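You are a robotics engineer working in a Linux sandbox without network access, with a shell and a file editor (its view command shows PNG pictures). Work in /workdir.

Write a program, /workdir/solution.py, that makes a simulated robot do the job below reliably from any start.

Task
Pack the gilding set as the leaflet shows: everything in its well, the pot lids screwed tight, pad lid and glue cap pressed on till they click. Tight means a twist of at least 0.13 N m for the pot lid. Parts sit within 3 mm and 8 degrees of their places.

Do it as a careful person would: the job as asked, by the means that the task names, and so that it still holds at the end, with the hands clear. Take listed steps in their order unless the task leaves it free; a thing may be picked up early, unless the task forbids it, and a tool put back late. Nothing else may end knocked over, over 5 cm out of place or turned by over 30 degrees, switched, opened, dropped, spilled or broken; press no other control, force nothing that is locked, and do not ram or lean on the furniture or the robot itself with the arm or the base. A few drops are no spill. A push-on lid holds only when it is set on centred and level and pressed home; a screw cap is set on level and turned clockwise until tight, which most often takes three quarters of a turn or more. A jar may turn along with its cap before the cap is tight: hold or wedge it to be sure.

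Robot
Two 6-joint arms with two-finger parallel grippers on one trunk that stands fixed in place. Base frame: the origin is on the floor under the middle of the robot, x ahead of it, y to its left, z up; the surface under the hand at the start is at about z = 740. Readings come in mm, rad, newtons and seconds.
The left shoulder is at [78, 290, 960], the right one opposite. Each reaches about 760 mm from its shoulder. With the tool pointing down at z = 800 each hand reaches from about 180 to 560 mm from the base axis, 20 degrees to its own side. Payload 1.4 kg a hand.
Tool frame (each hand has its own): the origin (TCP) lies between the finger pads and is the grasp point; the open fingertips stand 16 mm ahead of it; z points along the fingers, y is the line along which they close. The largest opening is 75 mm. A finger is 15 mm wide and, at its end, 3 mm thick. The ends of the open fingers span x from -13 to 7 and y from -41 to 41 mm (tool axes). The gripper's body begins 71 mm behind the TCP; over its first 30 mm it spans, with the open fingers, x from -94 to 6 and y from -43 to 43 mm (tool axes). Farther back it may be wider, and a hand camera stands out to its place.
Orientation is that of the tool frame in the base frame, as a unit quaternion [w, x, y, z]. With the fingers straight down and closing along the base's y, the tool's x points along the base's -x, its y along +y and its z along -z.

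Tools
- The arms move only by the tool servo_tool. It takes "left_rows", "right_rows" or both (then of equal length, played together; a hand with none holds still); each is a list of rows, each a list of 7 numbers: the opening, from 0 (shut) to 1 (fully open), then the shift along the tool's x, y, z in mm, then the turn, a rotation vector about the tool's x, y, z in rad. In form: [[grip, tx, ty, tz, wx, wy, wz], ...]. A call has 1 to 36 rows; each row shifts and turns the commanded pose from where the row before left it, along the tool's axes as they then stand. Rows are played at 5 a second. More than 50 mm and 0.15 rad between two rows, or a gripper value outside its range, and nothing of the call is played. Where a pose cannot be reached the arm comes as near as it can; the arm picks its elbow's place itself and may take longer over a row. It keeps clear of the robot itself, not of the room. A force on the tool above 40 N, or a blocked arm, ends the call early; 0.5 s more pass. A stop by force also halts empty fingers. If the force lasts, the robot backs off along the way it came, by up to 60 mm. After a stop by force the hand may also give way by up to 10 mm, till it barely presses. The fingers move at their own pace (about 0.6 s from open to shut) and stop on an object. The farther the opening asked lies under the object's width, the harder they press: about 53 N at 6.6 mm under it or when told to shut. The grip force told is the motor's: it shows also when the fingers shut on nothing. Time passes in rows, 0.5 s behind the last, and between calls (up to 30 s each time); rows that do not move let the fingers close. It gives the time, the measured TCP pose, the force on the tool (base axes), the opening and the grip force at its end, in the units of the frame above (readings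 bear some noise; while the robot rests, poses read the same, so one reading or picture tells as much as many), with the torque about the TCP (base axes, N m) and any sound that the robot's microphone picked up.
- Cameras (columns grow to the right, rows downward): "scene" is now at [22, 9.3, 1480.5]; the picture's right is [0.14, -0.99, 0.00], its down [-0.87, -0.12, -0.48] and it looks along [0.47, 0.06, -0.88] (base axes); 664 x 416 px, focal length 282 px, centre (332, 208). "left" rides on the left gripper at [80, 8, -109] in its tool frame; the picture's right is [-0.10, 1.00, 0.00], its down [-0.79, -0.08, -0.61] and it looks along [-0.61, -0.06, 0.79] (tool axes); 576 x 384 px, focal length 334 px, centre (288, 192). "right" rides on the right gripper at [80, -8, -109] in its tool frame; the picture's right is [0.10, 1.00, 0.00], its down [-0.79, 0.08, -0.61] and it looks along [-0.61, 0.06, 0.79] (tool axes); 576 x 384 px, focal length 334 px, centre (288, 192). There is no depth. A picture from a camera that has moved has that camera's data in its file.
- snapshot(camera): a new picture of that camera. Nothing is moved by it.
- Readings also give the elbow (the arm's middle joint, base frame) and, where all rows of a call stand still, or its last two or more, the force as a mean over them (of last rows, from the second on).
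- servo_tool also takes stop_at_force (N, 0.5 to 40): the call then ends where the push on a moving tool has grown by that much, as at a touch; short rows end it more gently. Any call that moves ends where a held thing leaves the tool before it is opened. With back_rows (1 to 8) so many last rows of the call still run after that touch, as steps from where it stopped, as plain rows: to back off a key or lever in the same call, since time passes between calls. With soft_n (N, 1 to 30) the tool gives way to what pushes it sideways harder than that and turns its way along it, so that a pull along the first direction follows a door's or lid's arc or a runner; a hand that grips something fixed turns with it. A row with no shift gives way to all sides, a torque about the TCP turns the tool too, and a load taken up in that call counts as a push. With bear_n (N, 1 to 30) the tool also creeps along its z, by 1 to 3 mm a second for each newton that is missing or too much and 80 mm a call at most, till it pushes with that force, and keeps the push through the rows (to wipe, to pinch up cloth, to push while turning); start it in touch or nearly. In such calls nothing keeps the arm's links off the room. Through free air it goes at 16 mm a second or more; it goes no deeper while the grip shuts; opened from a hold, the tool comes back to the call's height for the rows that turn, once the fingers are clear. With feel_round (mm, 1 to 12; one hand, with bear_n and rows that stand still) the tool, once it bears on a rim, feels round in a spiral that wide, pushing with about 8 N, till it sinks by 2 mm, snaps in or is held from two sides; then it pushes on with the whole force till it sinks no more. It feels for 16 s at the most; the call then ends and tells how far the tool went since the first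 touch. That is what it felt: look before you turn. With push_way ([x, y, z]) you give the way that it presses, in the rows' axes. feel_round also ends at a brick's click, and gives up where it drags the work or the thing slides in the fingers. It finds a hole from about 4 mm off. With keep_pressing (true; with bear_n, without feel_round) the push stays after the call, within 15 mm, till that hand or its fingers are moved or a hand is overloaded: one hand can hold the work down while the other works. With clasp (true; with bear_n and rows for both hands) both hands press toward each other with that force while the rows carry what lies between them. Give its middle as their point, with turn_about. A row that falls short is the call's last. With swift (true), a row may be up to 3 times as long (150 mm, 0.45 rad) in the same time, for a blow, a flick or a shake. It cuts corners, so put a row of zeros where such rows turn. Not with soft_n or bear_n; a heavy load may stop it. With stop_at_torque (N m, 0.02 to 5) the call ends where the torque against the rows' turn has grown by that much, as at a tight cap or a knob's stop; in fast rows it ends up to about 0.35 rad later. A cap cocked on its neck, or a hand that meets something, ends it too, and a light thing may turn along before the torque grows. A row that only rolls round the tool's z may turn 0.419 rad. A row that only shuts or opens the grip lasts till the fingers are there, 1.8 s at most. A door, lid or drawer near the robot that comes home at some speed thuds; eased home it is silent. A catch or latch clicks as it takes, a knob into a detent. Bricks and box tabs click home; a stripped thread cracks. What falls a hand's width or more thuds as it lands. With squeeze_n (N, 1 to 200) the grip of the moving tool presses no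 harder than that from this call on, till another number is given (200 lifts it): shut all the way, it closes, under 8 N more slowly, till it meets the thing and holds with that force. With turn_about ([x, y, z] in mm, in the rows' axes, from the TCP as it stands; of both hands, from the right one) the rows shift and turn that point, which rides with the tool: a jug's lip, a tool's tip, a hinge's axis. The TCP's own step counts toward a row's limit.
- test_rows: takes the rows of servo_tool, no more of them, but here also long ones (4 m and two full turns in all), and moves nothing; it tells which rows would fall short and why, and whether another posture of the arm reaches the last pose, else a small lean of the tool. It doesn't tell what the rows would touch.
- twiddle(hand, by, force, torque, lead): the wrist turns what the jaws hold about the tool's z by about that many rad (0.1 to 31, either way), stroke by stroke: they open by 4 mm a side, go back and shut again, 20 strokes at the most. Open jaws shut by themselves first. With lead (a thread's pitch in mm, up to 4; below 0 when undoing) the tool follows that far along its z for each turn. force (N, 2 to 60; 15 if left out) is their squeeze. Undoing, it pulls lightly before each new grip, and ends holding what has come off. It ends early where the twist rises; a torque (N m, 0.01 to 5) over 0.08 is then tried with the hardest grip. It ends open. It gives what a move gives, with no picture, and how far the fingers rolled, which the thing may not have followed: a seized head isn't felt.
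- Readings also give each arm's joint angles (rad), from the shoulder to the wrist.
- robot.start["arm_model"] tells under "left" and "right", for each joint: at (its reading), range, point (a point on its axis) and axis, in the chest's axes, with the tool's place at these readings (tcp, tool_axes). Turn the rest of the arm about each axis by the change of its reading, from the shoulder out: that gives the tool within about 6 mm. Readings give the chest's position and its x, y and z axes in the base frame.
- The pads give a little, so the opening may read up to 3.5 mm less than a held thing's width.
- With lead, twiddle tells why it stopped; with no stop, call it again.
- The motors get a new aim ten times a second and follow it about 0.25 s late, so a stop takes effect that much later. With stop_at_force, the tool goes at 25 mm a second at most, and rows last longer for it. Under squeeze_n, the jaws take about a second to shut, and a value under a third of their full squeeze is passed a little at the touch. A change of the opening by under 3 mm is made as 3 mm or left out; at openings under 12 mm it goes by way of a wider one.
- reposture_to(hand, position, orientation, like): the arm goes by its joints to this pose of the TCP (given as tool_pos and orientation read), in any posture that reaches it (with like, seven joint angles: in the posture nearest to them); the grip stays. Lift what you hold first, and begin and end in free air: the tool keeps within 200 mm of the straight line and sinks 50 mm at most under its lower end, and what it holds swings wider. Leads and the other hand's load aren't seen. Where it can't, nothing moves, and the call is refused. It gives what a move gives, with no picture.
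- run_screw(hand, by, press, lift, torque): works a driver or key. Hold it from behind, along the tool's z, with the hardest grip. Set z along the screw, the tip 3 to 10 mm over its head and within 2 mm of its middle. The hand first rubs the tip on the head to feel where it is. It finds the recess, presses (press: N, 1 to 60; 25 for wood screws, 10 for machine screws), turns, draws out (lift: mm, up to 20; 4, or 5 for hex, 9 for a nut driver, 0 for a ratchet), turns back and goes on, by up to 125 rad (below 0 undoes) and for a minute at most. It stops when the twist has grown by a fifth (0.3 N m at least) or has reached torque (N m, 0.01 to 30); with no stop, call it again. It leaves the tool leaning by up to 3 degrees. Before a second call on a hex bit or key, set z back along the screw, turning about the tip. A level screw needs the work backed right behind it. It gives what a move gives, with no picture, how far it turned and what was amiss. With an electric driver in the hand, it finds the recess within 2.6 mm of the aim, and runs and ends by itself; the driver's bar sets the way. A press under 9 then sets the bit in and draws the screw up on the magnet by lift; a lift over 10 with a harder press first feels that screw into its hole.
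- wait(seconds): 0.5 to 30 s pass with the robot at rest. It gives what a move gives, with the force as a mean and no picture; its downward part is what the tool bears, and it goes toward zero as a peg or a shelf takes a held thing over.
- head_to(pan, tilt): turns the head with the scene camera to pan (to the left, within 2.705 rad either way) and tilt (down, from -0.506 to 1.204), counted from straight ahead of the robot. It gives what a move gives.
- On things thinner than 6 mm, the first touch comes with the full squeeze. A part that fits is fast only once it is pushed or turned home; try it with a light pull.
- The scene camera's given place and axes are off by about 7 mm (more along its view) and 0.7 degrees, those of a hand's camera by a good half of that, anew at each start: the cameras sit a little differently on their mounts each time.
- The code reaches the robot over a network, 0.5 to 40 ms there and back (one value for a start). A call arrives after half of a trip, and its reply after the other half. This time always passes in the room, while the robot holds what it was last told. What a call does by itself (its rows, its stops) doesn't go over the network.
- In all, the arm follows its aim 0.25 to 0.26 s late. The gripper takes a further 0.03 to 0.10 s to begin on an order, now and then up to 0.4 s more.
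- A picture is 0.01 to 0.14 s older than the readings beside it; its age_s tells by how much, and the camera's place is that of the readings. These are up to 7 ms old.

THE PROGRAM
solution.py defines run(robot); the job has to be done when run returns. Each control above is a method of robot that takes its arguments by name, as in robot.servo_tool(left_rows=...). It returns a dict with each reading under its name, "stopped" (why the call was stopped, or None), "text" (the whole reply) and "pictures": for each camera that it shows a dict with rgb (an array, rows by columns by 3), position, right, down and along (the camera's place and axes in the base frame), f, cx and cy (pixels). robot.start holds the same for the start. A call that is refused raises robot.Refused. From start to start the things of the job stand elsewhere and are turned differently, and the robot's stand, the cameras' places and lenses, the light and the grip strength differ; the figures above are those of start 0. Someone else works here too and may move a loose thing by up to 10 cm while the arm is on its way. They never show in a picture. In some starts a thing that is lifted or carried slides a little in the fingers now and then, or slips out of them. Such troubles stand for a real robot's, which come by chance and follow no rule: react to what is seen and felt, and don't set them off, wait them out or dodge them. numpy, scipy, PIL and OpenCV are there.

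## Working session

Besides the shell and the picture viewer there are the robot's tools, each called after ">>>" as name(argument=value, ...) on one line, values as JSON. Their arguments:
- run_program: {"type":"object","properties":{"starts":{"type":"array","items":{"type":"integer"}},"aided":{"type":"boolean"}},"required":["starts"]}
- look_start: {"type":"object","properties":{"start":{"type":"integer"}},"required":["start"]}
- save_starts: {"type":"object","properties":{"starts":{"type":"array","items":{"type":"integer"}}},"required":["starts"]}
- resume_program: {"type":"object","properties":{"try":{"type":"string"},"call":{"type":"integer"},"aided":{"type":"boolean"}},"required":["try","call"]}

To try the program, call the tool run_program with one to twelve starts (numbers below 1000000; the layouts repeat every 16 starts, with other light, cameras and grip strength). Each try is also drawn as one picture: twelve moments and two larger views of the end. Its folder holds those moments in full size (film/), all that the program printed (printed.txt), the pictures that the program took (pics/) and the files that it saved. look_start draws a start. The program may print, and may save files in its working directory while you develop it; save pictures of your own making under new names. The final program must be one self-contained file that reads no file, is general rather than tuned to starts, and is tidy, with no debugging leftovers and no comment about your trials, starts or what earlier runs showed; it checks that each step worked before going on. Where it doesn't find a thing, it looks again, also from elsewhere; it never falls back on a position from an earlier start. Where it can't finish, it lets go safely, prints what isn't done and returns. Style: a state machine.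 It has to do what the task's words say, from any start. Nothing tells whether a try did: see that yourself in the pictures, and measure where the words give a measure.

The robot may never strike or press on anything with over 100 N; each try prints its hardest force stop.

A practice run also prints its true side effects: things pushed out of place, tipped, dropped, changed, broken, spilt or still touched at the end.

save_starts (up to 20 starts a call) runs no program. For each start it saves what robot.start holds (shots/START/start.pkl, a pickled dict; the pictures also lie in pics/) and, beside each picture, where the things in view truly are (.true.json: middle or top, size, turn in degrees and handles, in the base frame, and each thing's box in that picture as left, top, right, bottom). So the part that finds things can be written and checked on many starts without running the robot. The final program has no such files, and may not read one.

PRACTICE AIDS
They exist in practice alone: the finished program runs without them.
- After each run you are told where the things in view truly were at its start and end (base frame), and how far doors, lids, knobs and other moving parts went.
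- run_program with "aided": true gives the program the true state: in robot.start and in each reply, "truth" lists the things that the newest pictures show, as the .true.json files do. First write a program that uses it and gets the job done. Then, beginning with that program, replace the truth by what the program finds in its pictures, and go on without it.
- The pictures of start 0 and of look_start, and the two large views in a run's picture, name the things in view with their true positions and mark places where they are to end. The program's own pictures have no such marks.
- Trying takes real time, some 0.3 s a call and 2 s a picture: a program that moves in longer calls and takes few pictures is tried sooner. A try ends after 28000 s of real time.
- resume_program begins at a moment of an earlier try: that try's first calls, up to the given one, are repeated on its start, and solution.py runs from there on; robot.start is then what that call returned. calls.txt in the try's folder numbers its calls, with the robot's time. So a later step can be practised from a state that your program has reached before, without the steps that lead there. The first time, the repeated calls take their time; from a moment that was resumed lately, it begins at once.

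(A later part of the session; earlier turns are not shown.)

View /workdir/v/a.png

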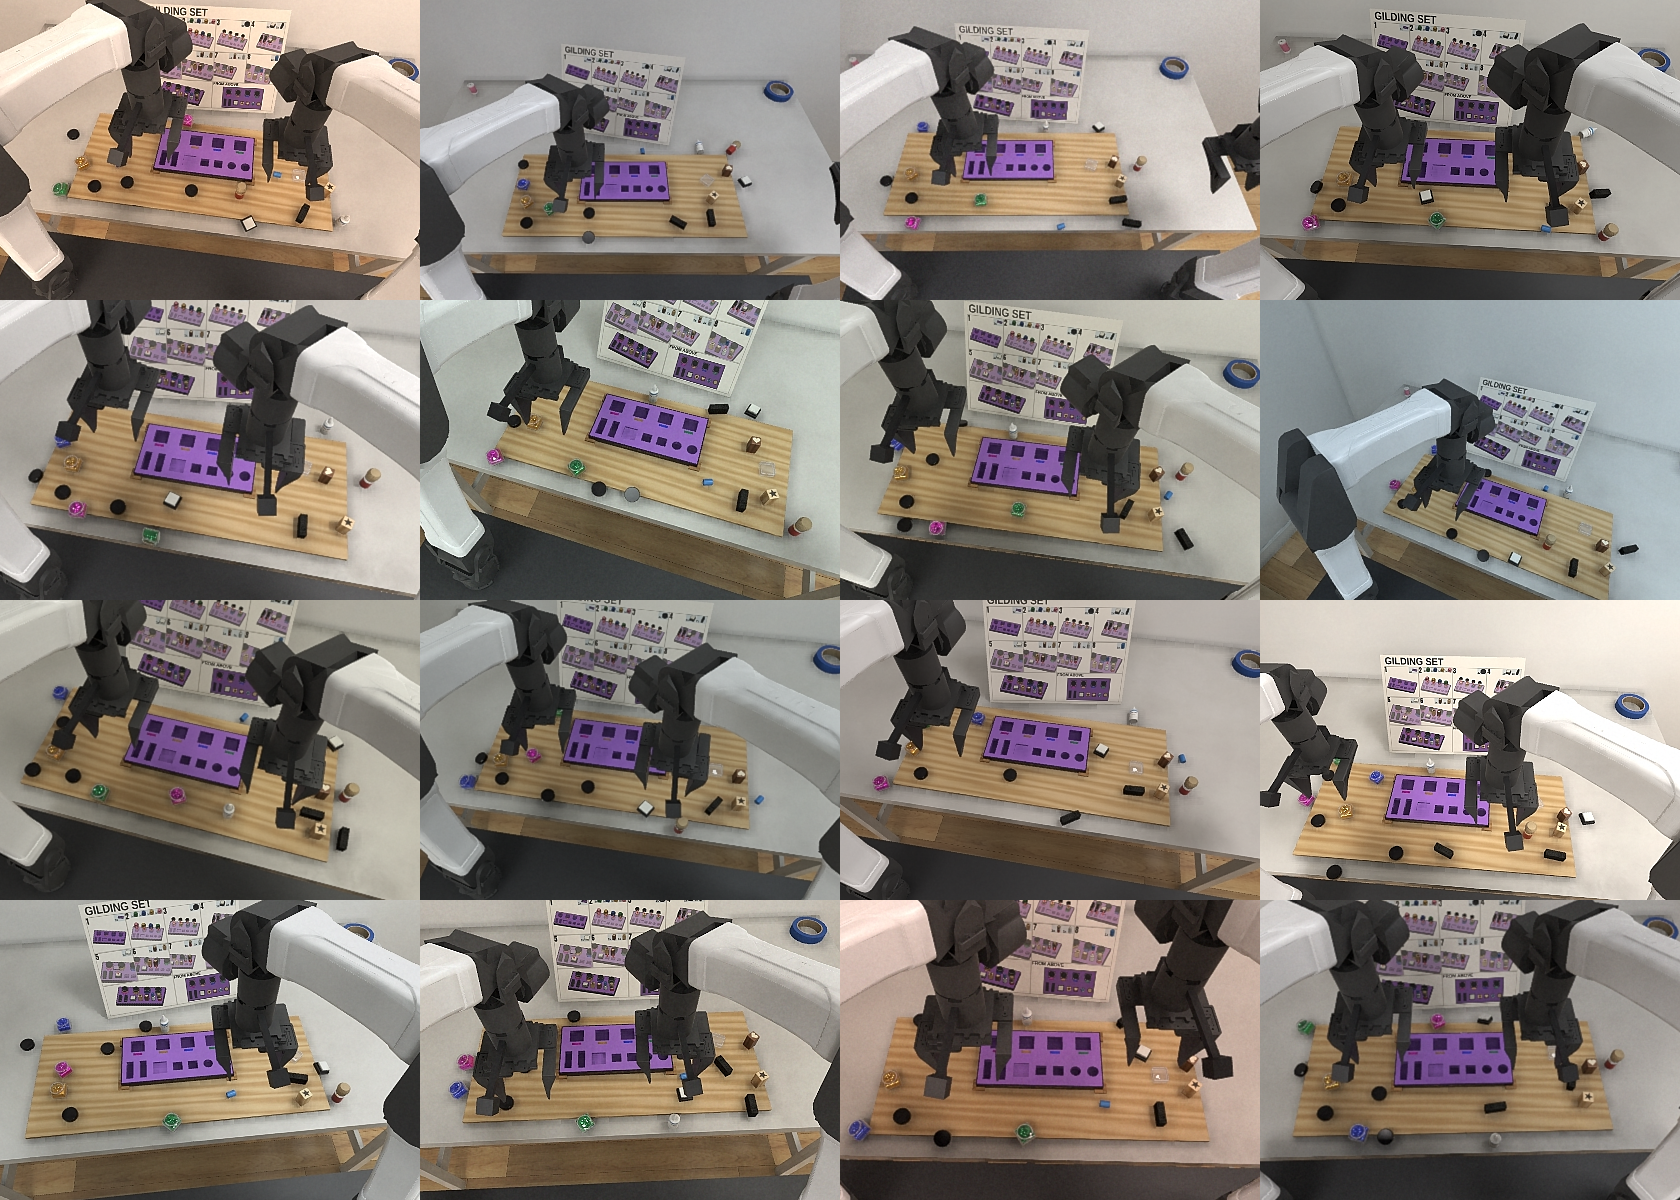

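```bash
cd /workdir; tail -n +120 layouts.txt | sed 's/\.0//g'
```

```text
START 7 ['time_s', 'things']
   blue flake pot [687, 440, 755] [36, 36, 30] -150 0 [740, 770] 
   felt glue pad [357, 0, 760] [35, 35, 19] -7 0 [751, 770] 
   gilding set project board [497, 100, 748] [740, 310, 17] -90 0 [740, 757] 
   glue pad lid [547, -185, 757] [35, 35, 12] -3 0 [751, 763] 
   gold flake pot [457, 400, 766] [36, 36, 30] -90 0 [751, 781] 
   magenta flake pot [456, 492, 760] [36, 36, 30] -80 20 [740, 780] 
   new heart stamp [497, -235, 772] [24, 24, 42] -90 0 [751, 793] 
   new star stamp [426, -253, 772] [24, 24, 42] 148 0 [751, 793] 
   pot lid [331, 92, 752] [38, 37, 11] 129 23 [737, 768] 
   pot lid [358, 211, 756] [38, 37, 11] -129 0 [751, 762] 
   pot lid [395, 419, 756] [38, 37, 11] 108 0 [751, 762] 
   pot lid [648, 194, 756] [38, 37, 11] -73 0 [751, 762] 
   set sponge [397, -165, 763] [17, 51, 25] -90 0 [751, 776] 
   set sponge [529, -319, 752] [17, 51, 25] -145 0 [740, 765] 
   stubby dusting brush [439, -81, 782] [30, 30, 63] -1 0 [751, 814] 
   tacky glue dropper [675, -109, 770] [24, 24, 60] 177 0 [740, 800] 
START 8 ['time_s', 'things']
   blue flake pot [519, 544, 755] [36, 36, 30] 5 0 [740, 770] 
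   felt glue pad [549, -206, 760] [35, 35, 19] 44 0 [751, 770] 
   glue pad lid [425, -113, 757] [35, 35, 12] 34 0 [751, 763] 
   gold flake pot [337, 467, 766] [36, 36, 30] 173 0 [751, 781] 
   green flake pot [263, 317, 766] [36, 36, 30] -4 0 [751, 781] 
   magenta flake pot [302, 140, 766] [36, 36, 30] -59 0 [751, 781] 
   new heart stamp [397, -185, 772] [24, 24, 42] -90 0 [751, 793] 
   new star stamp [297, -185, 772] [24, 24, 42] -90 0 [751, 793] 
   pot lid [280, 502, 756] [38, 37, 11] -92 0 [751, 762] 
   pot lid [290, 400, 756] [38, 37, 11] 50 0 [751, 762] 
   pot lid [428, 490, 756] [38, 37, 11] 170 0 [751, 762] 
   pot lid [575, 450, 745] [38, 37, 11] -98 0 [740, 751] 
   set sponge [302, -247, 752] [17, 51, 25] 86 0 [740, 765] 
   set sponge [339, -170, 763] [17, 51, 25] 178 0 [751, 776] 
   stubby dusting brush [411, -246, 771] [30, 30, 63] -41 0 [740, 803] 
   tacky glue dropper [293, 16, 781] [24, 24, 60] 152 0 [751, 811] 
START 9 ['time_s', 'things']
   blue flake pot [307, 490, 760] [36, 36, 30] 100 22 [740, 781] 
   felt glue pad [304, -2, 760] [35, 35, 19] -33 0 [751, 770] 
   glue pad lid [447, -180, 757] [35, 35, 12] -90 0 [751, 763] 
   gold flake pot [384, 419, 766] [36, 36, 30] 102 0 [751, 781] 
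   green flake pot [581, 300, 766] [36, 36, 30] -88 0 [751, 781] 
   magenta flake pot [413, 333, 766] [36, 36, 30] 140 0 [751, 781] 
   new heart stamp [427, -237, 772] [24, 24, 42] 93 0 [751, 793] 
   new star stamp [347, -235, 772] [24, 24, 42] -90 0 [751, 793] 
   pot lid [302, 261, 756] [38, 37, 11] -146 0 [751, 762] 
   pot lid [332, 400, 756] [38, 37, 11] -90 0 [751, 762] 
   pot lid [343, 160, 756] [38, 37, 11] 144 0 [751, 762] 
   pot lid [388, 484, 752] [38, 37, 11] 120 20 [738, 766] 
   set sponge [336, -175, 763] [17, 51, 25] -126 0 [751, 776] 
   set sponge [582, -102, 763] [17, 51, 25] -114 0 [751, 776] 
   stubby dusting brush [268, -93, 771] [30, 30, 63] 20 0 [740, 803] 
   tacky glue dropper [655, -145, 770] [24, 24, 60] -19 0 [740, 800] 
START 10 ['time_s', 'things']
   blue flake pot [590, 294, 766] [36, 36, 30] 81 0 [751, 781] 
   dropper cap [555, -313, 748] [16, 16, 22] 10 90 [740, 756] 
   felt glue pad [538, -82, 760] [35, 35, 19] -114 0 [751, 770] 
   glue pad lid [497, -180, 757] [35, 35, 12] -90 0 [751, 763] 
   gold flake pot [454, 449, 766] [36, 36, 30] -111 0 [751, 781] 
   green flake pot [547, 453, 766] [36, 36, 30] 123 0 [751, 781] 
   magenta flake pot [337, 497, 755] [36, 36, 30] -57 0 [740, 770] 
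   new heart stamp [525, -256, 772] [24, 24, 42] -38 0 [751, 793] 
   new star stamp [425, -242, 772] [24, 24, 42] 158 0 [751, 793] 
   pot lid [382, 400, 756] [38, 37, 11] -90 0 [751, 762] 
   pot lid [417, 158, 756] [38, 37, 11] -76 0 [751, 762] 
   pot lid [678, 357, 745] [38, 37, 11] -19 0 [740, 751] 
   set sponge [321, -19, 752] [17, 51, 25] 33 0 [740, 765] 
   set sponge [420, -174, 763] [17, 51, 25] -177 0 [751, 776] 
   stubby dusting brush [454, -313, 771] [30, 30, 63] 48 0 [740, 803] 
   tacky glue dropper [698, -172, 752] [24, 24, 60] -90 90 [736, 768] 
START 11 ['time_s', 'things']
   blue flake pot [493, 303, 766] [36, 36, 30] -27 0 [751, 781] 
   felt glue pad [413, -325, 749] [35, 35, 19] -78 0 [740, 759] 
   glue pad lid [445, -179, 757] [35, 35, 12] 115 0 [751, 763] 
   gold flake pot [371, 360, 766] [36, 36, 30] -162 0 [751, 781] 
   green flake pot [551, 435, 766] [36, 36, 30] 178 0 [751, 781] 
   magenta flake pot [407, 496, 755] [36, 36, 30] -110 0 [740, 770] 
   new heart stamp [404, -252, 772] [24, 24, 42] -146 0 [751, 793] 
   new star stamp [357, -234, 772] [24, 24, 42] -20 0 [751, 793] 
   pot lid [207, 345, 745] [38, 37, 11] 71 0 [740, 751] 
   pot lid [265, 195, 756] [38, 37, 11] -137 0 [751, 762] 
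   pot lid [340, 433, 756] [38, 37, 11] -37 0 [751, 762] 
   pot lid [493, 457, 756] [38, 37, 11] 125 0 [751, 762] 
   set sponge [279, 71, 763] [17, 51, 25] 156 0 [751, 776] 
   set sponge [290, -217, 763] [17, 51, 25] -8 0 [751, 776] 
   stubby dusting brush [346, -151, 782] [30, 30, 63] -48 0 [751, 814] 
   tacky glue dropper [541, 141, 781] [24, 24, 60] -77 0 [751, 811] 
START 12 ['time_s', 'things']
   blue flake pot [685, 318, 755] [36, 36, 30] 11 0 [740, 770] 
   felt glue pad [461, -382, 756] [35, 35, 19] -170 22 [740, 773] 
   glue pad lid [508, -317, 757] [35, 35, 12] 39 0 [751, 763] 
   gold flake pot [457, 300, 766] [36, 36, 30] -90 0 [751, 781] 
   green flake pot [343, 22, 766] [36, 36, 30] -44 0 [751, 781] 
   magenta flake pot [520, 296, 766] [36, 36, 30] -141 0 [751, 781] 
   new heart stamp [553, -260, 772] [24, 24, 42] -55 0 [751, 793] 
   new star stamp [370, -303, 772] [24, 24, 42] -156 0 [751, 793] 
   pot lid [390, 267, 756] [38, 37, 11] -55 0 [751, 762] 
   pot lid [582, 186, 756] [38, 37, 11] -164 0 [751, 762] 
   pot lid [628, 414, 745] [38, 37, 11] 117 0 [740, 751] 
   pot lid [651, 81, 756] [38, 37, 11] 11 0 [751, 762] 
   set sponge [430, -304, 763] [17, 51, 25] 165 0 [751, 776] 
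   set sponge [630, -285, 763] [17, 51, 25] -37 0 [751, 776] 
   stubby dusting brush [374, -398, 771] [30, 30, 63] 155 0 [740, 803] 
   tacky glue dropper [637, 26, 781] [24, 24, 60] -118 0 [751, 811] 
START 13 ['time_s', 'things']
   blue flake pot [427, 393, 760] [36, 36, 30] -55 16 [739, 781] 
   dropper cap [440, -172, 759] [16, 16, 22] 98 90 [751, 767] 
   felt glue pad [390, -165, 760] [35, 35, 19] 6 0 [751, 770] 
   gold flake pot [457, 300, 766] [36, 36, 30] -90 0 [751, 781] 
   green flake pot [324, 77, 761] [36, 36, 30] 120 18 [739, 783] 
   magenta flake pot [508, 391, 760] [36, 36, 30] 95 20 [740, 780] 
   new heart stamp [531, -357, 772] [24, 24, 42] -146 0 [751, 793] 
   new star stamp [414, -350, 772] [24, 24, 42] 25 0 [751, 793] 
   pot lid [386, 270, 756] [38, 37, 11] 56 0 [751, 762] 
   pot lid [489, 236, 756] [38, 37, 11] -94 0 [751, 762] 
   pot lid [620, 269, 756] [38, 37, 11] -143 0 [751, 762] 
   pot lid [651, 114, 756] [38, 37, 11] -161 0 [751, 762] 
   set sponge [349, -317, 763] [17, 51, 25] -92 0 [751, 776] 
   set sponge [462, -272, 763] [17, 51, 25] 116 0 [751, 776] 
   stubby dusting brush [554, -182, 782] [30, 30, 63] -114 0 [751, 814] 
   tacky glue dropper [318, -129, 770] [24, 24, 60] -154 0 [740, 800] 
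START 14 ['time_s', 'things']
   blue flake pot [249, 385, 762] [36, 36, 30] 49 20 [739, 784] 
   felt glue pad [455, -246, 760] [35, 35, 19] 59 0 [751, 770] 
   glue pad lid [397, -280, 757] [35, 35, 12] -90 0 [751, 763] 
   gold flake pot [367, 339, 766] [36, 36, 30] 27 0 [751, 781] 
   green flake pot [247, 29, 766] [36, 36, 30] -55 0 [751, 781] 
   magenta flake pot [565, 94, 762] [36, 36, 30] 28 23 [739, 785] 
   new heart stamp [422, -346, 772] [24, 24, 42] 141 0 [751, 793] 
   new star stamp [356, -341, 772] [24, 24, 42] -134 0 [751, 793] 
   pot lid [235, 205, 754] [38, 37, 11] -111 29 [737, 770] 
   pot lid [282, 300, 756] [38, 37, 11] -90 0 [751, 762] 
   pot lid [539, 305, 756] [38, 37, 11] -161 0 [751, 762] 
   pot lid [545, 186, 756] [38, 37, 11] 105 0 [751, 762] 
   set sponge [297, -265, 763] [17, 51, 25] -90 0 [751, 776] 
   set sponge [548, -214, 763] [17, 51, 25] -144 0 [751, 776] 
   stubby dusting brush [549, -388, 771] [30, 30, 63] 76 0 [740, 803] 
   tacky glue dropper [544, 36, 781] [24, 24, 60] -79 0 [751, 811] 
START 15 ['time_s', 'things']
   blue flake pot [243, 215, 766] [36, 36, 30] -105 0 [751, 781] 
   felt glue pad [557, -87, 759] [35, 35, 19] 67 27 [740, 778] 
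   glue pad lid [447, -262, 757] [35, 35, 12] -89 0 [751, 763] 
   gold flake pot [373, 296, 766] [36, 36, 30] -74 0 [751, 781] 
   green flake pot [538, 393, 760] [36, 36, 30] 155 22 [740, 781] 
   magenta flake pot [547, 41, 766] [36, 36, 30] -63 0 [751, 781] 
   new heart stamp [397, -335, 772] [24, 24, 42] -90 0 [751, 793] 
   new star stamp [308, -308, 772] [24, 24, 42] 171 0 [751, 793] 
   pot lid [236, 157, 754] [38, 37, 11] 76 29 [738, 770] 
   pot lid [294, 301, 756] [38, 37, 11] 28 0 [751, 762] 
   pot lid [342, 180, 756] [38, 37, 11] -87 0 [751, 762] 
   pot lid [412, 382, 752] [38, 37, 11] -2 22 [740, 764] 
   set sponge [297, -96, 763] [17, 51, 25] -172 0 [751, 776] 
   set sponge [366, -289, 763] [17, 51, 25] -106 0 [751, 776] 
   stubby dusting brush [417, -403, 771] [30, 30, 63] -97 0 [740, 803] 
   tacky glue dropper [219, -90, 770] [24, 24, 60] 100 0 [740, 800] 
```

```bash
cd /workdir; python3 -c "
import pickle,cv2,numpy as np
for s in range(16):
    d=pickle.load(open(f'shots/{s}/start.pkl','rb'))
    print(s,d['left_tool_pos'],d['right_tool_pos'],d['head pan, tilt'],d['pictures']['scene']['position'],[ (c,p['f']) for c,p in d['pictures'].items()], d['chest position'])
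"; cat runs/002_start1/pics/*.json | head -c 1500; ls -R runs
```

```text
0 [301.6, 142.0, 1014.9] [307.6, -136.9, 972.0] [0.136, 1.075] [  22.     9.3 1480.5] [('scene', 282.0), ('right', 334.3), ('left', 334.3)] [0.1, -0.0, 960.1]
1 [317.7, 107.1, 968.8] [242.8, -485.0, 997.3] [0.017, 0.995] [2.8300e+01 1.2000e+00 1.4862e+03] [('scene', 250.9), ('right', 334.3), ('left', 334.3)] [-0.1, -0.0, 960.0]
2 [299.6, 144.7, 1002.5] [280.7, -433.8, 964.7] [0.0, 1.073] [  22.8    0.  1480.7] [('scene', 253.9), ('right', 334.3), ('left', 334.3)] [0.0, -0.0, 959.8]
3 [296.1, 153.4, 969.2] [254.7, -97.4, 1014.3] [0.054, 1.051] [  24.4    3.9 1482.3] [('scene', 297.5), ('right', 334.3), ('left', 334.3)] [0.1, 0.0, 960.0]
4 [325.4, 225.0, 996.4] [271.6, -30.8, 995.5] [0.194, 1.11] [  18.8   12.8 1478.2] [('scene', 332.9), ('right', 334.3), ('left', 334.3)] [0.1, -0.3, 960.0]
5 [336.1, 267.9, 968.4] [286.6, -422.5, 966.5] [0.312, 1.107] [  17.    20.3 1478.4] [('scene', 324.7), ('right', 334.3), ('left', 334.3)] [0.0, -0.1, 960.1]
6 [302.3, 252.8, 1012.3] [262.4, -69.0, 994.7] [0.14, 1.086] [  21.2    9.4 1479.8] [('scene', 295.4), ('right', 334.3), ('left', 334.3)] [0.0, 0.1, 960.0]
7 [281.9, 183.4, 1026.4] [291.8, -416.3, 1009.2] [0.408, 0.881] [  29.    32.5 1495.1] [('scene', 252.2), ('right', 334.3), ('left', 334.3)] [-0.1, 0.0, 959.8]
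8 [303.8, 250.0, 968.6] [268.0, -49.3, 969.4] [0.274, 1.105] [  18.    18.  1478.5] [('scene', 333.1), ('right', 334.3), ('left', 334.3)] [0.0, -0.1, 960.0]
9 [324.9, 223.7, 969.8] [271.1, -33.5, 968.7] [0.164, 1.1] [  20.    10.9 1478.9] [('scene', 294.7), ('right', 334.3), ('left', 334.3)] [-0.0, -0.0, 960.0]
10 [310.0, 245.2, 1013.4] [289.2, -416.3, 967.5] [0.159, 1.045] [  24.    11.2 1482.6] [('scene', 303.4), ('right', 334.3), ('left', 334.3)] [-0.0, -0.0, 960.0]
11 [310.0, 316.4, 968.8] [269.2, -48.0, 993.1] [0.084, 0.988] [  28.6    6.2 1486.8] [('scene', 282.1), ('right', 334.3), ('left', 334.3)] [0.0, 0.1, 960.0]
12 [270.7, 456.4, 1000.5] [306.8, -131.1, 1011.2] [-0.099, 1.016] [  26.6   -7.3 1484.7] [('scene', 326.9), ('right', 334.3), ('left', 334.3)] [-0.0, -0.1, 960.1]
13 [295.6, 154.7, 969.4] [318.2, -98.5, 969.0] [-0.042, 1.042] [  25.1   -3.  1482.9] [('scene', 328.9), ('right', 334.3), ('left', 334.3)] [0.2, -0.2, 959.8]
14 [256.7, 91.7, 1017.6] [285.6, -173.0, 1025.8] [0.024, 1.1] [  20.8    1.6 1478.9] [('scene', 339.8), ('right', 334.3), ('left', 334.3)] [-0.0, -0.0, 959.8]
15 [306.9, 132.4, 990.1] [301.5, -144.3, 969.4] [-0.017, 1.112] [ 1.990e+01 -1.200e+00  1.478e+03] [('scene', 325.2), ('right', 334.3), ('left', 334.3)] [0.2, 0.1, 960.0]
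{"position": [237.8, 114.7, 1078.3], "right": [0.0957, 0.9954, 0.0044], "down": [0.7865, -0.0783, 0.6126], "along": [0.6102, -0.0552, -0.7904], "f": 334.3, "cx": 288.0, "cy": 192.0, "age_s": 0.027}{"position": [162.6, -490.3, 1108.0], "right": [-0.0959, 0.9952, -0.0195], "down": [0.7883, 0.0878, 0.6091], "along": [0.6078, 0.043, -0.7929], "f": 334.3, "cx": 288.0, "cy": 192.0, "age_s": 0.047}{"position": [28.3, 1.2, 1486.2], "right": [0.0166, -0.9999, 0.0], "down": [-0.839, -0.014, -0.544], "along": [0.5439, 0.0091, -0.8391], "f": 250.9, "cx": 332.0, "cy": 208.0, "age_s": 0.03}runs:
002_start1

runs/002_start1:
pics

runs/002_start1/pics:
000_left.json
000_left.png
000_right.json
000_right.png
000_scene.json
000_scene.png
```

```bash
cd /workdir; python3 -c "
import pickle,cv2,numpy as np
d=pickle.load(open(f'shots/10/start.pkl','rb'))
im=d['pictures']['scene']['rgb'][0:280,200:480]
cv2.imwrite('v/a.png',cv2.resize(im[...,::-1],None,fx=4,fy=4,interpolation=cv2.INTER_CUBIC))
d=pickle.load(open(f'shots/1/start.pkl','rb'))
im=d['pictures']['left']['rgb']
cv2.imwrite('v/b.png',cv2.resize(im[::-1,::-1,::-1],None,fx=2.5,fy=2.5,interpolation=cv2.INTER_CUBIC))
"
```

```text
(no output)
```

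View /workdir/v/a.png

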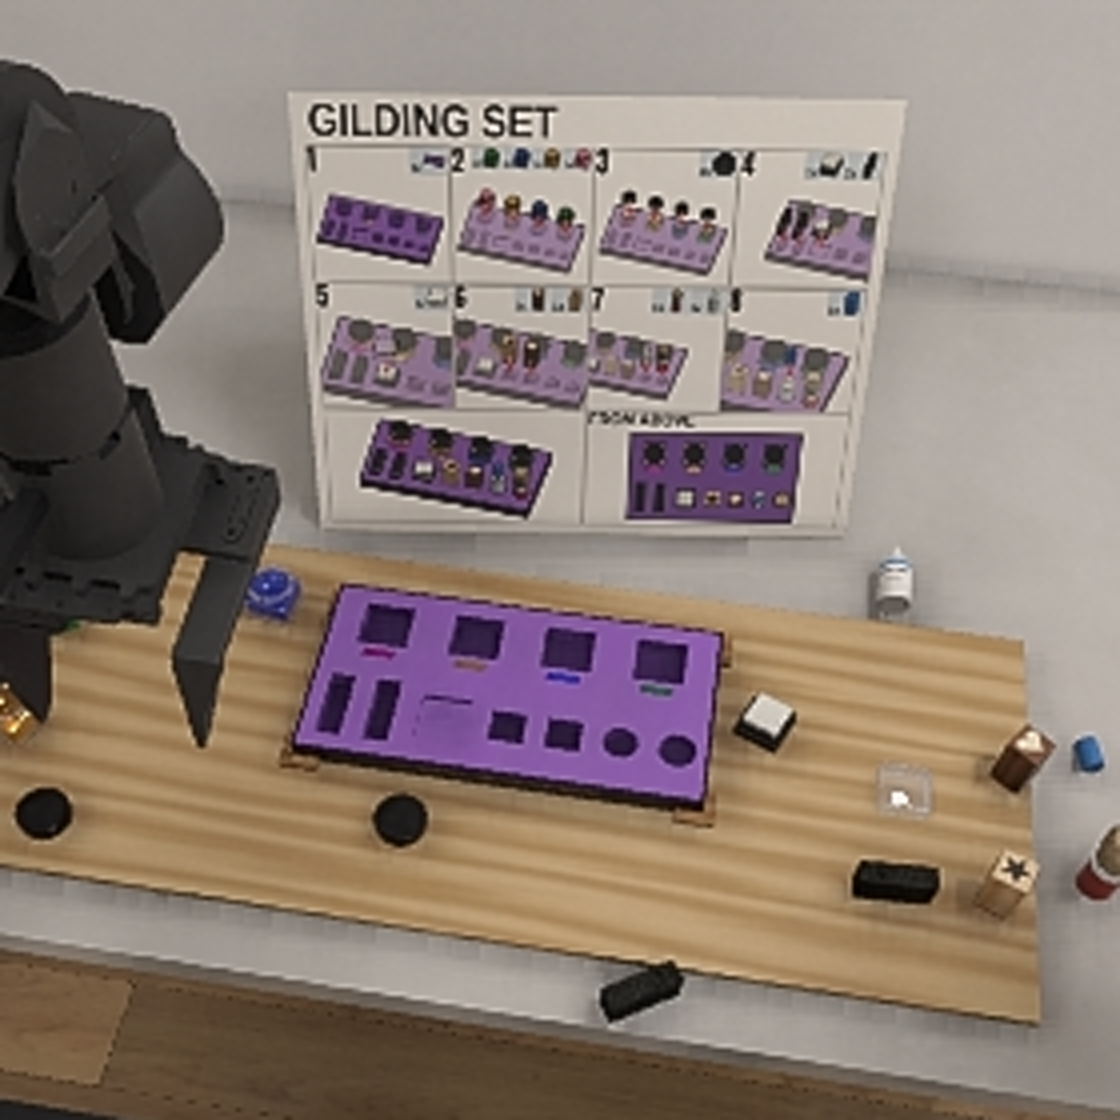

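View /workdir/v/b.png

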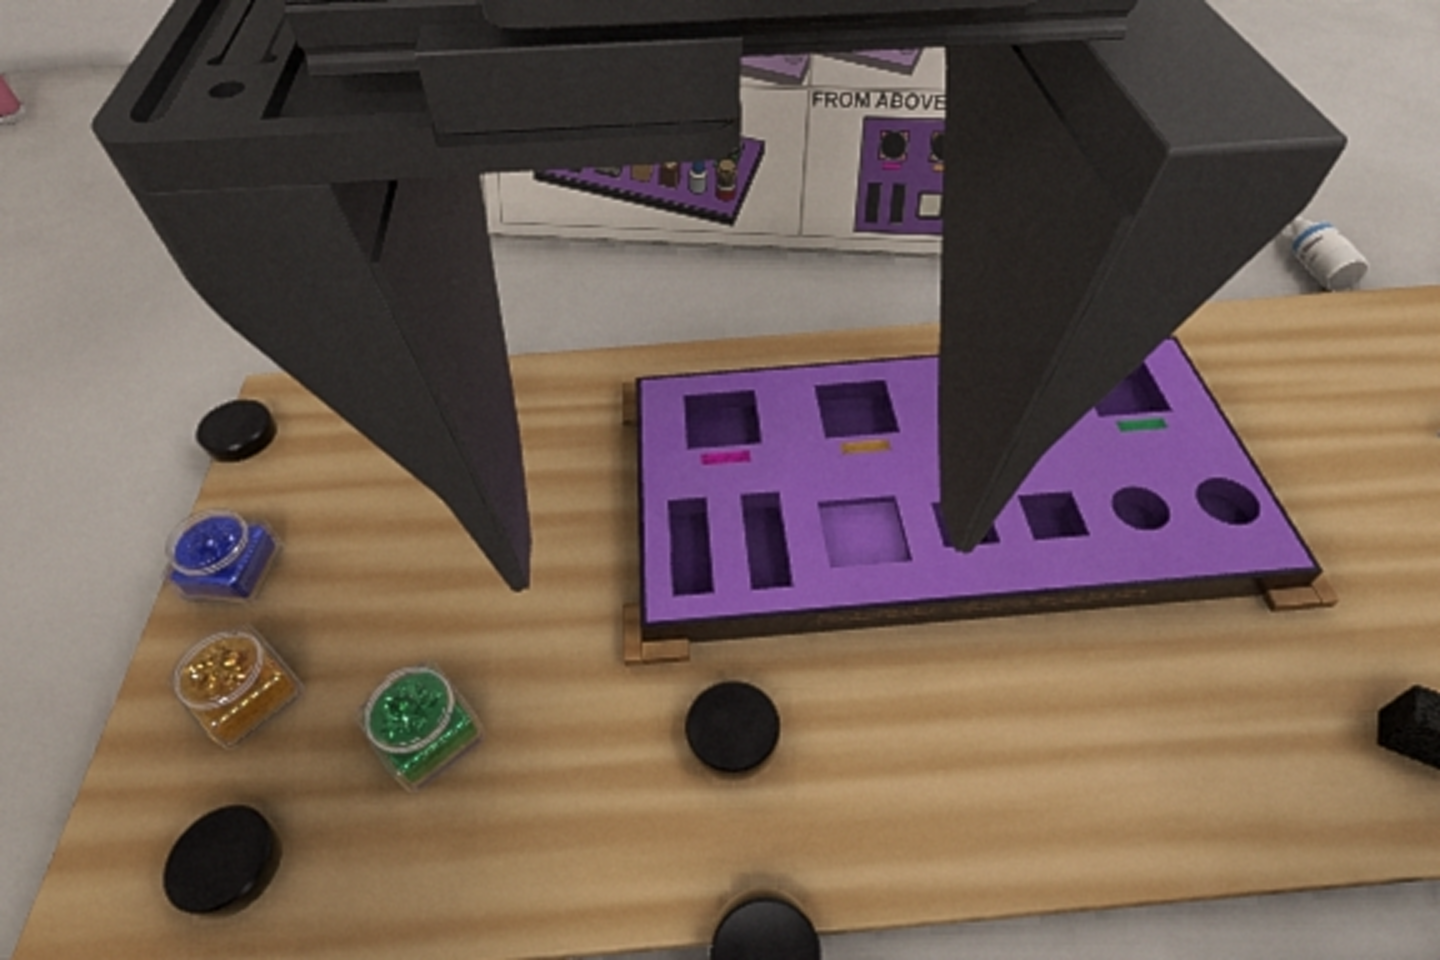

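```bash
cd /workdir; cat > solution.py <<'EOF'
import time, os, sys
import numpy as np
from scipy.spatial.transform import Rotation as Rot

def pose(r,h):
    q=r[h+'_orientation']
    return np.array(r[h+'_tool_pos']), Rot.from_quat([q[1],q[2],q[3],q[0]])

def run(robot):
    print(os.getcwd(), os.listdir('.'), sys.path, os.cpu_count(), os.path.exists('/workdir/layouts.txt'))
    print([a for a in dir(robot) if not a.startswith('_')])
    r=robot.start
    print(r.get('truth'))
    cmd={h:pose(r,h) for h in ('left','right')}
    def go(h,p,R,g=1.0,step=40):
        p0,R0=cmd[h]
        rv=(R0.inv()*R).as_rotvec()
        n=int(max(1,np.ceil(np.linalg.norm(p-p0)/step),np.ceil(np.linalg.norm(rv)/0.12)))
        rows=[]
        for i in range(n):
            Ri=R0*Rot.from_rotvec(rv*i/n)
            rows.append([g,*Ri.inv().apply((p-p0)/n),*(rv/n)])
        rows=[[float(x) for x in w] for w in rows]
        t=time.time()
        r=robot.servo_tool(**{h+'_rows':rows})
        print('go',h,p,n,round(time.time()-t,2),list(r['pictures']))
        print(r['text'])
        cmd[h]=(p,R)
        return r
    D=Rot.from_quat([0,1,0,0])
    go('right',np.array([280.,-400,980]),D)
    r=go('left',np.array([400.,150,950]),D)
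    print({k:type(v) for k,v in r.items()})
    t=time.time(); r=robot.snapshot(camera='left'); print(time.time()-t, r['text'], r.keys())
    r=go('left',np.array([520.,150,1000]),Rot.from_rotvec([0,-0.5,0])*D)
    r=robot.snapshot(camera='left')
    r=go('left',np.array([580.,150,1050]),Rot.from_rotvec([0,-0.9,0])*D)
    r=robot.snapshot(camera='left')
    r=go('left',np.array([620.,150,1000]),Rot.from_rotvec([0,-0.9,0])*D)
    r=robot.snapshot(camera='left')
    t=time.time(); r=robot.snapshot(camera='scene'); print(time.time()-t, r['text'], r.keys())
    print(r.get('truth'))
    t=time.time(); r=robot.wait(seconds=0.5); print(time.time()-t, r['text'], r.keys())
    r=robot.test_rows(left_rows=[[1,0,0,300,0,0,0]]); print(r)
EOF
```

```text
(no output)
```

>>> run_program(starts=[10], aided=true)

```text
start 10: the program ran to its end; ended at 7 s after 12 calls; force stops 0; side effects: none; picture: runs/003_start10/film.png
truly, at the start (base frame, mm): magenta flake pot middle [337.0, 497.0, 755.0], turned -57.0 degrees; gold flake pot middle [454.0, 449.0, 766.0], turned -111.0 degrees; blue flake pot middle [590.0, 294.0, 766.0], turned 81.0 degrees; green flake pot middle [547.0, 453.0, 766.0], turned 123.0 degrees; set sponge middle [321.0, -19.0, 752.0], turned 33.0 degrees; set sponge middle [420.0, -174.0, 763.0], turned -177.0 degrees; felt glue pad middle [538.0, -82.0, 760.0], turned -114.0 degrees; new star stamp middle [425.0, -242.0, 772.0], turned 158.0 degrees; new heart stamp middle [525.0, -256.0, 772.0], turned -38.0 degrees; tacky glue dropper middle [698.0, -172.0, 752.0], turned -90.0 degrees; stubby dusting brush middle [454.0, -313.0, 771.0], turned 48.0 degrees; pot lid middle [382.0, 400.0, 756.0], turned -90.0 degrees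; pot lid middle [417.0, 158.0, 756.0], turned -76.0 degrees; pot lid middle [678.0, 357.0, 745.0], turned -19.0 degrees; glue pad lid middle [497.0, -180.0, 757.0], turned -90.0 degrees; dropper cap middle [555.0, -313.0, 748.0], turned 10.0 degrees
truly, at the end (base frame, mm): gold flake pot middle [454.0, 449.0, 766.0], turned -111.0 degrees; blue flake pot middle [590.0, 294.0, 766.0], turned 81.0 degrees; green flake pot middle [547.0, 453.0, 766.0], turned 123.0 degrees; set sponge middle [321.0, -19.0, 752.0], turned 33.0 degrees; set sponge middle [420.0, -174.0, 763.0], turned -177.0 degrees; felt glue pad middle [538.0, -82.0, 760.0], turned -114.0 degrees; new star stamp middle [425.0, -242.0, 772.0], turned 158.0 degrees; new heart stamp middle [525.0, -256.0, 772.0], turned -38.0 degrees; tacky glue dropper middle [698.0, -172.0, 752.0], turned -90.0 degrees; stubby dusting brush middle [454.0, -313.0, 771.0], turned 48.0 degrees; pot lid middle [382.0, 400.0, 756.0], turned -90.0 degrees; pot lid middle [417.0, 158.0, 756.0], turned -76.0 degrees; pot lid middle [678.0, 357.0, 745.0], turned -19.0 degrees; pot lid middle [634.0, 478.0, 753.0], turned -109.0 degrees; dropper cap middle [555.0, -313.0, 748.0], turned 10.0 degrees; gilding set insert middle [532.0, 100.0, 759.0], turned -90.0 degrees
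ches the last pose from here)', 'left hand would fall short': 'row 1 (row 1: the arm is stretched; short by 179.0 mm and 0.0 rad; no clear posture reaches the last pose from here)', 'truth': [{'name': 'gold flake pot', 'centre': [454.0, 449.0, 766.0], 'size': [36.0, 36.0, 30.0], 'yaw': -111.0, 'tilt': 0, 'foot_top_z': [751.0, 781.0]}, {'name': 'blue flake pot', 'centre': [590.0, 294.0, 766.0], 'size': [36.0, 36.0, 30.0], 'yaw': 81.0, 'tilt': 0, 'foot_top_z': [751.0, 781.0]}, {'name': 'green flake pot', 'centre': [547.0, 453.0, 766.0], 'size': [36.0, 36.0, 30.0], 'yaw': 123.0, 'tilt': 0, 'foot_top_z': [751.0, 781.0]}, {'name': 'set sponge', 'centre': [321.0, -19.0, 752.0], 'size': [17.0, 51.0, 25.0], 'yaw': 33.0, 'tilt': 0, 'foot_top_z': [740.0, 765.0]}, {'name': 'set sponge', 'centre': [420.0, -174.0, 763.0], 'size': [17.0, 51.0, 25.0], 'yaw': -177.0, 'tilt': 0, 'foot_top_z': [751.0, 776.0]}, {'name': 'felt glue pad', 'centre': [538.0, -82.0, 760.0], 'size': [35.0, 35.0, 19.0], 'yaw': -114.0, 'tilt': 0, 'foot_top_z': [751.0, 770.0]}, {'name': 'new star stamp', 'centre': [425.0, -242.0, 772.0], 'size': [24.0, 24.0, 42.0], 'yaw': 158.0, 'tilt': 0, 'foot_top_z': [751.0, 793.0]}, {'name': 'new heart stamp', 'centre': [525.0, -256.0, 772.0], 'size': [24.0, 24.0, 42.0], 'yaw': -38.0, 'tilt': 0, 'foot_top_z': [751.0, 793.0]}, {'name': 'tacky glue dropper', 'centre': [698.0, -172.0, 752.0], 'size': [24.0, 24.0, 60.0], 'yaw': -90.0, 'tilt': 90, 'foot_top_z': [736.0, 768.0]}, {'name': 'stubby dusting brush', 'centre': [454.0, -313.0, 771.0], 'size': [30.0, 30.0, 63.0], 'yaw': 48.0, 'tilt': 0, 'foot_top_z': [740.0, 803.0]}, {'name': 'pot lid', 'centre': [382.0, 400.0, 756.0], 'size': [38.0, 37.0, 11.0], 'yaw': -90.0, 'tilt': 0, 'foot_top_z': [751.0, 762.0]}, {'name': 'pot lid', 'centre':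 [417.0, 158.0, 756.0], 'size': [38.0, 37.0, 11.0], 'yaw': -76.0, 'tilt': 0, 'foot_top_z': [751.0, 762.0]}, {'name': 'pot lid', 'centre': [678.0, 357.0, 745.0], 'size': [38.0, 37.0, 11.0], 'yaw': -19.0, 'tilt': 0, 'foot_top_z': [740.0, 751.0]}, {'name': 'pot lid', 'centre': [634.0, 478.0, 753.0], 'size': [38.0, 37.0, 11.0], 'yaw': -109.0, 'tilt': 26, 'foot_top_z': [738.0, 768.0]}, {'name': 'dropper cap', 'centre': [555.0, -313.0, 748.0], 'size': [16.0, 16.0, 22.0], 'yaw': 10.0, 'tilt': 90, 'foot_top_z': [740.0, 756.0]}, {'name': 'gilding set insert', 'centre': [532.0, 100.0, 759.0], 'size': [290.0, 150.0, 17.0], 'yaw': -90.0, 'tilt': 0, 'foot_top_z': [751.0, 768.0]}], 'pictures': {}}
```

```bash
cd /workdir; ls -R runs/003_start10; cut -c1-600 runs/003_start10/printed.txt; cat runs/003_start10/calls.txt | cut -c1-300
```

```text
runs/003_start10:
calls.txt
film
film.png
pics
printed.txt
solution.py

runs/003_start10/film:
00_0s.png
01_0s.png
02_5s.png
03_5s.png
04_5s.png
05_5s.png
06_6s.png
07_6s.png
08_6s.png
09_6s.png
10_7s.png
11_7s.png

runs/003_start10/pics:
000_left.json
000_left.png
000_right.json
000_right.png
000_scene.json
000_scene.png
003_left.json
003_left.png
005_left.json
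005_left.png
008_left.json
008_left.png
010_left.json
010_left.png
011_scene.json
011_scene.png
['Refused', 'start']
[{'name': 'magenta flake pot', 'centre': [337.0, 497.0, 755.0], 'size': [36.0, 36.0, 30.0], 'yaw': -57.0, 'tilt': 0, 'foot_top_z': [740.0, 770.0]}, {'name': 'gold flake pot', 'centre': [454.0, 449.0, 766.0], 'size': [36.0, 36.0, 30.0], 'yaw': -111.0, 'tilt': 0, 'foot_top_z': [751.0, 781.0]}, {'name': 'blue flake pot', 'centre': [590.0, 294.0, 766.0], 'size': [36.0, 36.0, 30.0], 'yaw': 81.0, 'tilt': 0, 'foot_top_z': [751.0, 781.0]}, {'name': 'green flake pot', 'centre': [547.0, 453.0, 766.0], 'size': [36.0, 36.0, 30.0], 'yaw': 123.0, 'tilt': 0, 'foot_top_z': [751.0, 781.0]}, {'name': 'set spong
go right [ 280. -400.  980.] 1 0.66 []
time_s: 0.7
left_tool_pos: [310.2, 245.3, 1013.4]
left_orientation: [-0.001, -0.001, 1.0, 0.003]
left_ft_force: [0.3, -0.3, 0.2]
left_wrist_torque: [0.01, 0.01, 0.01]
left_grip_width: 75.1
left_grip_force: 0.0
left_joint angles: [0.187, 0.113, 0.0, 1.574, 1.457, 1.576, 0.188]
left_elbow: [109.0, 291.0, 1221.9]
right_tool_pos: [281.6, -402.0, 980.1]
right_orientation: [-0.002, -0.002, 1.0, -0.003]
right_ft_force: [1.1, -1.5, 0.2]
right_wrist_torque: [-0.04, -0.02, 0.05]
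right_grip_width: 75.1
right_grip_force: 0.0
right_joint angles: [-0.361, 0.047, 0.0, 1.777, 1.318, 1.58, -0.365]
right_elbow: [91.0, -312.1, 1223.9]
right joints allow a turn about the tool's z of: [2.618, -1.745]
chest position: [-0.0, -0.0, 960.0]
chest axes: [[1.0, 0.0, 0.0], [0.0, 1.0, 0.0], [0.0, 0.0, 1.0]]
head pan, tilt: [0.159, 1.045]
go left [400. 150. 950.] 4 1.26 []
time_s: 2.3
left_tool_pos: [398.8, 150.4, 949.8]
left_orientation: [-0.001, -0.001, 1.0, -0.001]
left_ft_force: [5.9, -3.0, 1.7]
left_wrist_torque: [0.1, 0.04, 0.04]
left_grip_width: 75.1
left_grip_force: 0.1
left_joint angles: [0.372, 0.553, 0.0, 1.236, 1.353, 1.569, 0.374]
left_elbow: [208.1, 242.1, 1185.0]
right_tool_pos: [281.2, -401.7, 979.7]
right_orientation: [-0.002, -0.002, 1.0, -0.003]
right_ft_force: [1.0, -1.0, 0.1]
right_wrist_torque: [0.0, 0.01, 0.04]
right_grip_width: 75.1
right_grip_force: 0.0
right_joint angles: [-0.361, 0.047, 0.0, 1.78, 1.318, 1.58, -0.363]
right_elbow: [90.1, -311.1, 1224.1]
left joints allow a turn about the tool's z of: [2.443, -1.745]
chest position: [-0.0, -0.0, 960.0]
chest axes: [[1.0, 0.0, 0.0], [0.0, 1.0, 0.0], [0.0, 0.0, 1.0]]
head pan, tilt: [0.159, 1.045]
{'stopped': <class 'NoneType'>, 'text': <class 'str'>, 'time_s': <class 'float'>, 'left_tool_pos': <class 'list'>, 'left_orientation': <class 'list'>, 'left_ft_force': <class 'list'>, 'left_wrist_torque': <class 'list'>, 'left_grip_width': <class 'float'>, 'left_grip_force': <class 'float'>, 'left_joint angles': <class 'list'>, 'left_elbow': <class 'list'>, 'right_tool_pos': <class 'list'>, 'right_orientation': <class 'list'>, 'right_ft_force': <class 'list'>, 'right_wrist_torque': <class 'list'>, 'right_grip_width': <class 'float'>, 'right_grip_force': <class 'float'>, 'right_joint angles': <
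0.4402613639831543 taken dict_keys(['stopped', 'text', 'taken', 'truth', 'pictures'])
go left [ 520.  150. 1000.] 5 1.28 []
time_s: 3.8
left_tool_pos: [519.3, 148.2, 1001.2]
left_orientation: [0.246, -0.002, 0.969, -0.003]
left_ft_force: [6.4, -2.4, 2.8]
left_wrist_torque: [-0.06, 0.12, 0.03]
left_grip_width: 75.1
left_grip_force: 0.2
left_joint angles: [0.346, 0.578, 0.0, 1.021, 1.068, 1.73, 0.311]
left_elbow: [215.1, 243.9, 1180.9]
right_tool_pos: [281.1, -401.8, 979.7]
right_orientation: [-0.002, -0.001, 1.0, -0.003]
right_ft_force: [1.7, 0.0, 0.0]
right_wrist_torque: [-0.01, 0.0, -0.01]
right_grip_width: 75.1
right_grip_force: 0.1
right_joint angles: [-0.361, 0.047, 0.0, 1.78, 1.318, 1.58, -0.363]
right_elbow: [90.1, -311.1, 1224.1]
left joints allow a turn about the tool's z of: [2.443, -1.745]
chest position: [-0.0, -0.0, 960.0]
chest axes: [[1.0, 0.0, 0.0], [0.0, 1.0, 0.0], [0.0, 0.0, 1.0]]
head pan, tilt: [0.159, 1.045]
go left [ 580.  150. 1050.] 4 1.14 []
time_s: 5.1
left_tool_pos: [580.0, 148.8, 1047.7]
left_orientation: [0.431, -0.001, 0.902, -0.001]
left_ft_force: [5.7, -2.6, 1.7]
left_wrist_torque: [-0.03, 0.1, 0.02]
left_grip_width: 75.1
left_grip_force: 0.1
left_joint angles: [0.346, 0.468, 0.0, 1.189, 0.623, 1.836, 0.225]
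left_elbow: [190.9, 253.1, 1196.0]
right_tool_pos: [281.1, -401.7, 979.7]
right_orientation: [-0.002, -0.001, 1.0, -0.003]
right_ft_force: [0.7, 0.0, 1.3]
right_wrist_torque: [-0.02, 0.01, 0.0]
right_grip_width: 75.1
right_grip_force: 0.1
right_joint angles: [-0.361, 0.047, 0.0, 1.78, 1.318, 1.58, -0.363]
right_elbow: [90.1, -311.1, 1224.1]
left joints allow a turn about the tool's z of: [2.269, -1.745]
chest position: [-0.0, -0.0, 960.0]
chest axes: [[1.0, 0.0, 0.0], [0.0, 1.0, 0.0], [0.0, 0.0, 1.0]]
head pan, tilt: [0.159, 1.045]
go left [ 620.  150. 1000.] 2 0.72 []
time_s: 6.1
left_tool_pos: [617.2, 150.4, 1000.8]
left_orientation: [0.43, -0.002, 0.903, 0.002]
left_ft_force: [0.1, -1.2, 0.2]
left_wrist_torque: [0.0, 0.08, 0.06]
left_grip_width: 75.1
left_grip_force: 0.0
left_joint angles: [0.318, 0.611, 0.0, 1.154, 0.513, 1.822, 0.208]
left_elbow: [223.1, 246.1, 1176.0]
right_tool_pos: [281.1, -401.7, 979.7]
right_orientation: [-0.002, -0.001, 1.0, -0.003]
right_ft_force: [1.5, -0.8, 1.5]
right_wrist_torque: [-0.02, 0.0, 0.02]
right_grip_width: 75.1
right_grip_force: 0.0
right_joint angles: [-0.361, 0.047, 0.0, 1.78, 1.318, 1.58, -0.363]
right_elbow: [90.1, -311.1, 1224.1]
left joints allow a turn about the tool's z of: [2.269, -1.745]
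chest position: [-0.0, -0.0, 960.0]
chest axes: [[1.0, 0.0, 0.0], [0.0, 1.0, 0.0], [0.0, 0.0, 1.0]]
head pan, tilt: [0.159, 1.045]
0.39137721061706543 taken dict_keys(['stopped', 'text', 'taken', 'truth', 'pictures'])
[{'name': 'gold flake pot', 'centre': [454.0, 449.0, 766.0], 'size': [36.0, 36.0, 30.0], 'yaw': -111.0, 'tilt': 0, 'foot_top_z': [751.0, 781.0]}, {'name': 'blue flake pot', 'centre': [590.0, 294.0, 766.0], 'size': [36.0, 36.0, 30.0], 'yaw': 81.0, 'tilt': 0, 'foot_top_z': [751.0, 781.0]}, {'name': 'green flake pot', 'centre': [547.0, 453.0, 766.0], 'size': [36.0, 36.0, 30.0], 'yaw': 123.0, 'tilt': 0, 'foot_top_z': [751.0, 781.0]}, {'name': 'set sponge', 'centre': [321.0, -19.0, 752.0], 'size': [17.0, 51.0, 25.0], 'yaw': 33.0, 'tilt': 0, 'foot_top_z': [740.0, 765.0]}, {'name': 'set sponge', 'cen
0.7911877632141113 time_s: 7.1
left_tool_pos: [617.6, 150.2, 1001.1]
left_orientation: [0.431, -0.003, 0.902, 0.002]
left_ft_force: [-0.6, 0.8, -0.3]
left_mean force: [-0.33, -0.3, -0.29]
left_wrist_torque: [0.0, 0.0, 0.04]
left_grip_width: 75.1
left_grip_force: 0.0
left_joint angles: [0.319, 0.611, 0.0, 1.154, 0.51, 1.822, 0.208]
left_elbow: [223.1, 246.1, 1176.0]
right_tool_pos: [281.1, -401.7, 979.7]
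right_orientation: [-0.003, -0.001, 1.0, -0.003]
right_ft_force: [0.8, -0.7, 0.6]
right_mean force: [1.32, -1.0, 0.58]
right_wrist_torque: [0.02, -0.02, 0.04]
right_grip_width: 75.1
right_grip_force: 0.1
right_joint angles: [-0.361, 0.047, 0.0, 1.78, 1.318, 1.58, -0.363]
right_elbow: [90.1, -311.1, 1224.1]
chest position: [-0.0, -0.0, 960.0]
chest axes: [[1.0, 0.0, 0.0], [0.0, 1.0, 0.0], [0.0, 0.0, 1.0]]
head pan, tilt: [0.159, 1.045] dict_keys(['stopped', 'text', 'time_s', 'left_tool_pos', 'left_orientation', 'left_ft_force', 'left_mean force', 'left_wrist_torque', 'left_grip_width', 'left_grip_force', 'left_joint angles', 'left_elbow', 'right_tool_pos', 'right_orientation', 'right_ft_force', 'right_mean force', 'right_wrist_torque', 'right_grip_width', 'right_grip_force', 'right_joint angles', 'right_elbow', 'chest position', 'chest axes', 'head pan, tilt', 'truth', 'pictures'])
{'stopped': None, 'text': 'left hand would fall short: row 1 (row 1: the arm is stretched; short by 179.0 mm and 0.0 rad; no clear posture reaches the last pose from here)', 'left hand would fall short': 'row 1 (row 1: the arm is stretched; short by 179.0 mm and 0.0 rad; no clear posture reaches the last pose from here)', 'truth': [{'name': 'gold flake pot', 'centre': [454.0, 449.0, 766.0], 'size': [36.0, 36.0, 30.0], 'yaw': -111.0, 'tilt': 0, 'foot_top_z': [751.0, 781.0]}, {'name': 'blue flake pot', 'centre': [590.0, 294.0, 766.0], 'size': [36.0, 36.0, 30.0], 'yaw': 81.0, 'tilt': 0, 'foot_top
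1 0.7 s servo_tool
2 2.3 s servo_tool
3 2.3 s snapshot
4 3.8 s servo_tool
5 3.8 s snapshot
6 5.1 s servo_tool
7 5.1 s snapshot
8 6.1 s servo_tool
9 6.1 s snapshot
10 6.1 s snapshot
11 7.1 s wait
12 7.1 s test_rows
```

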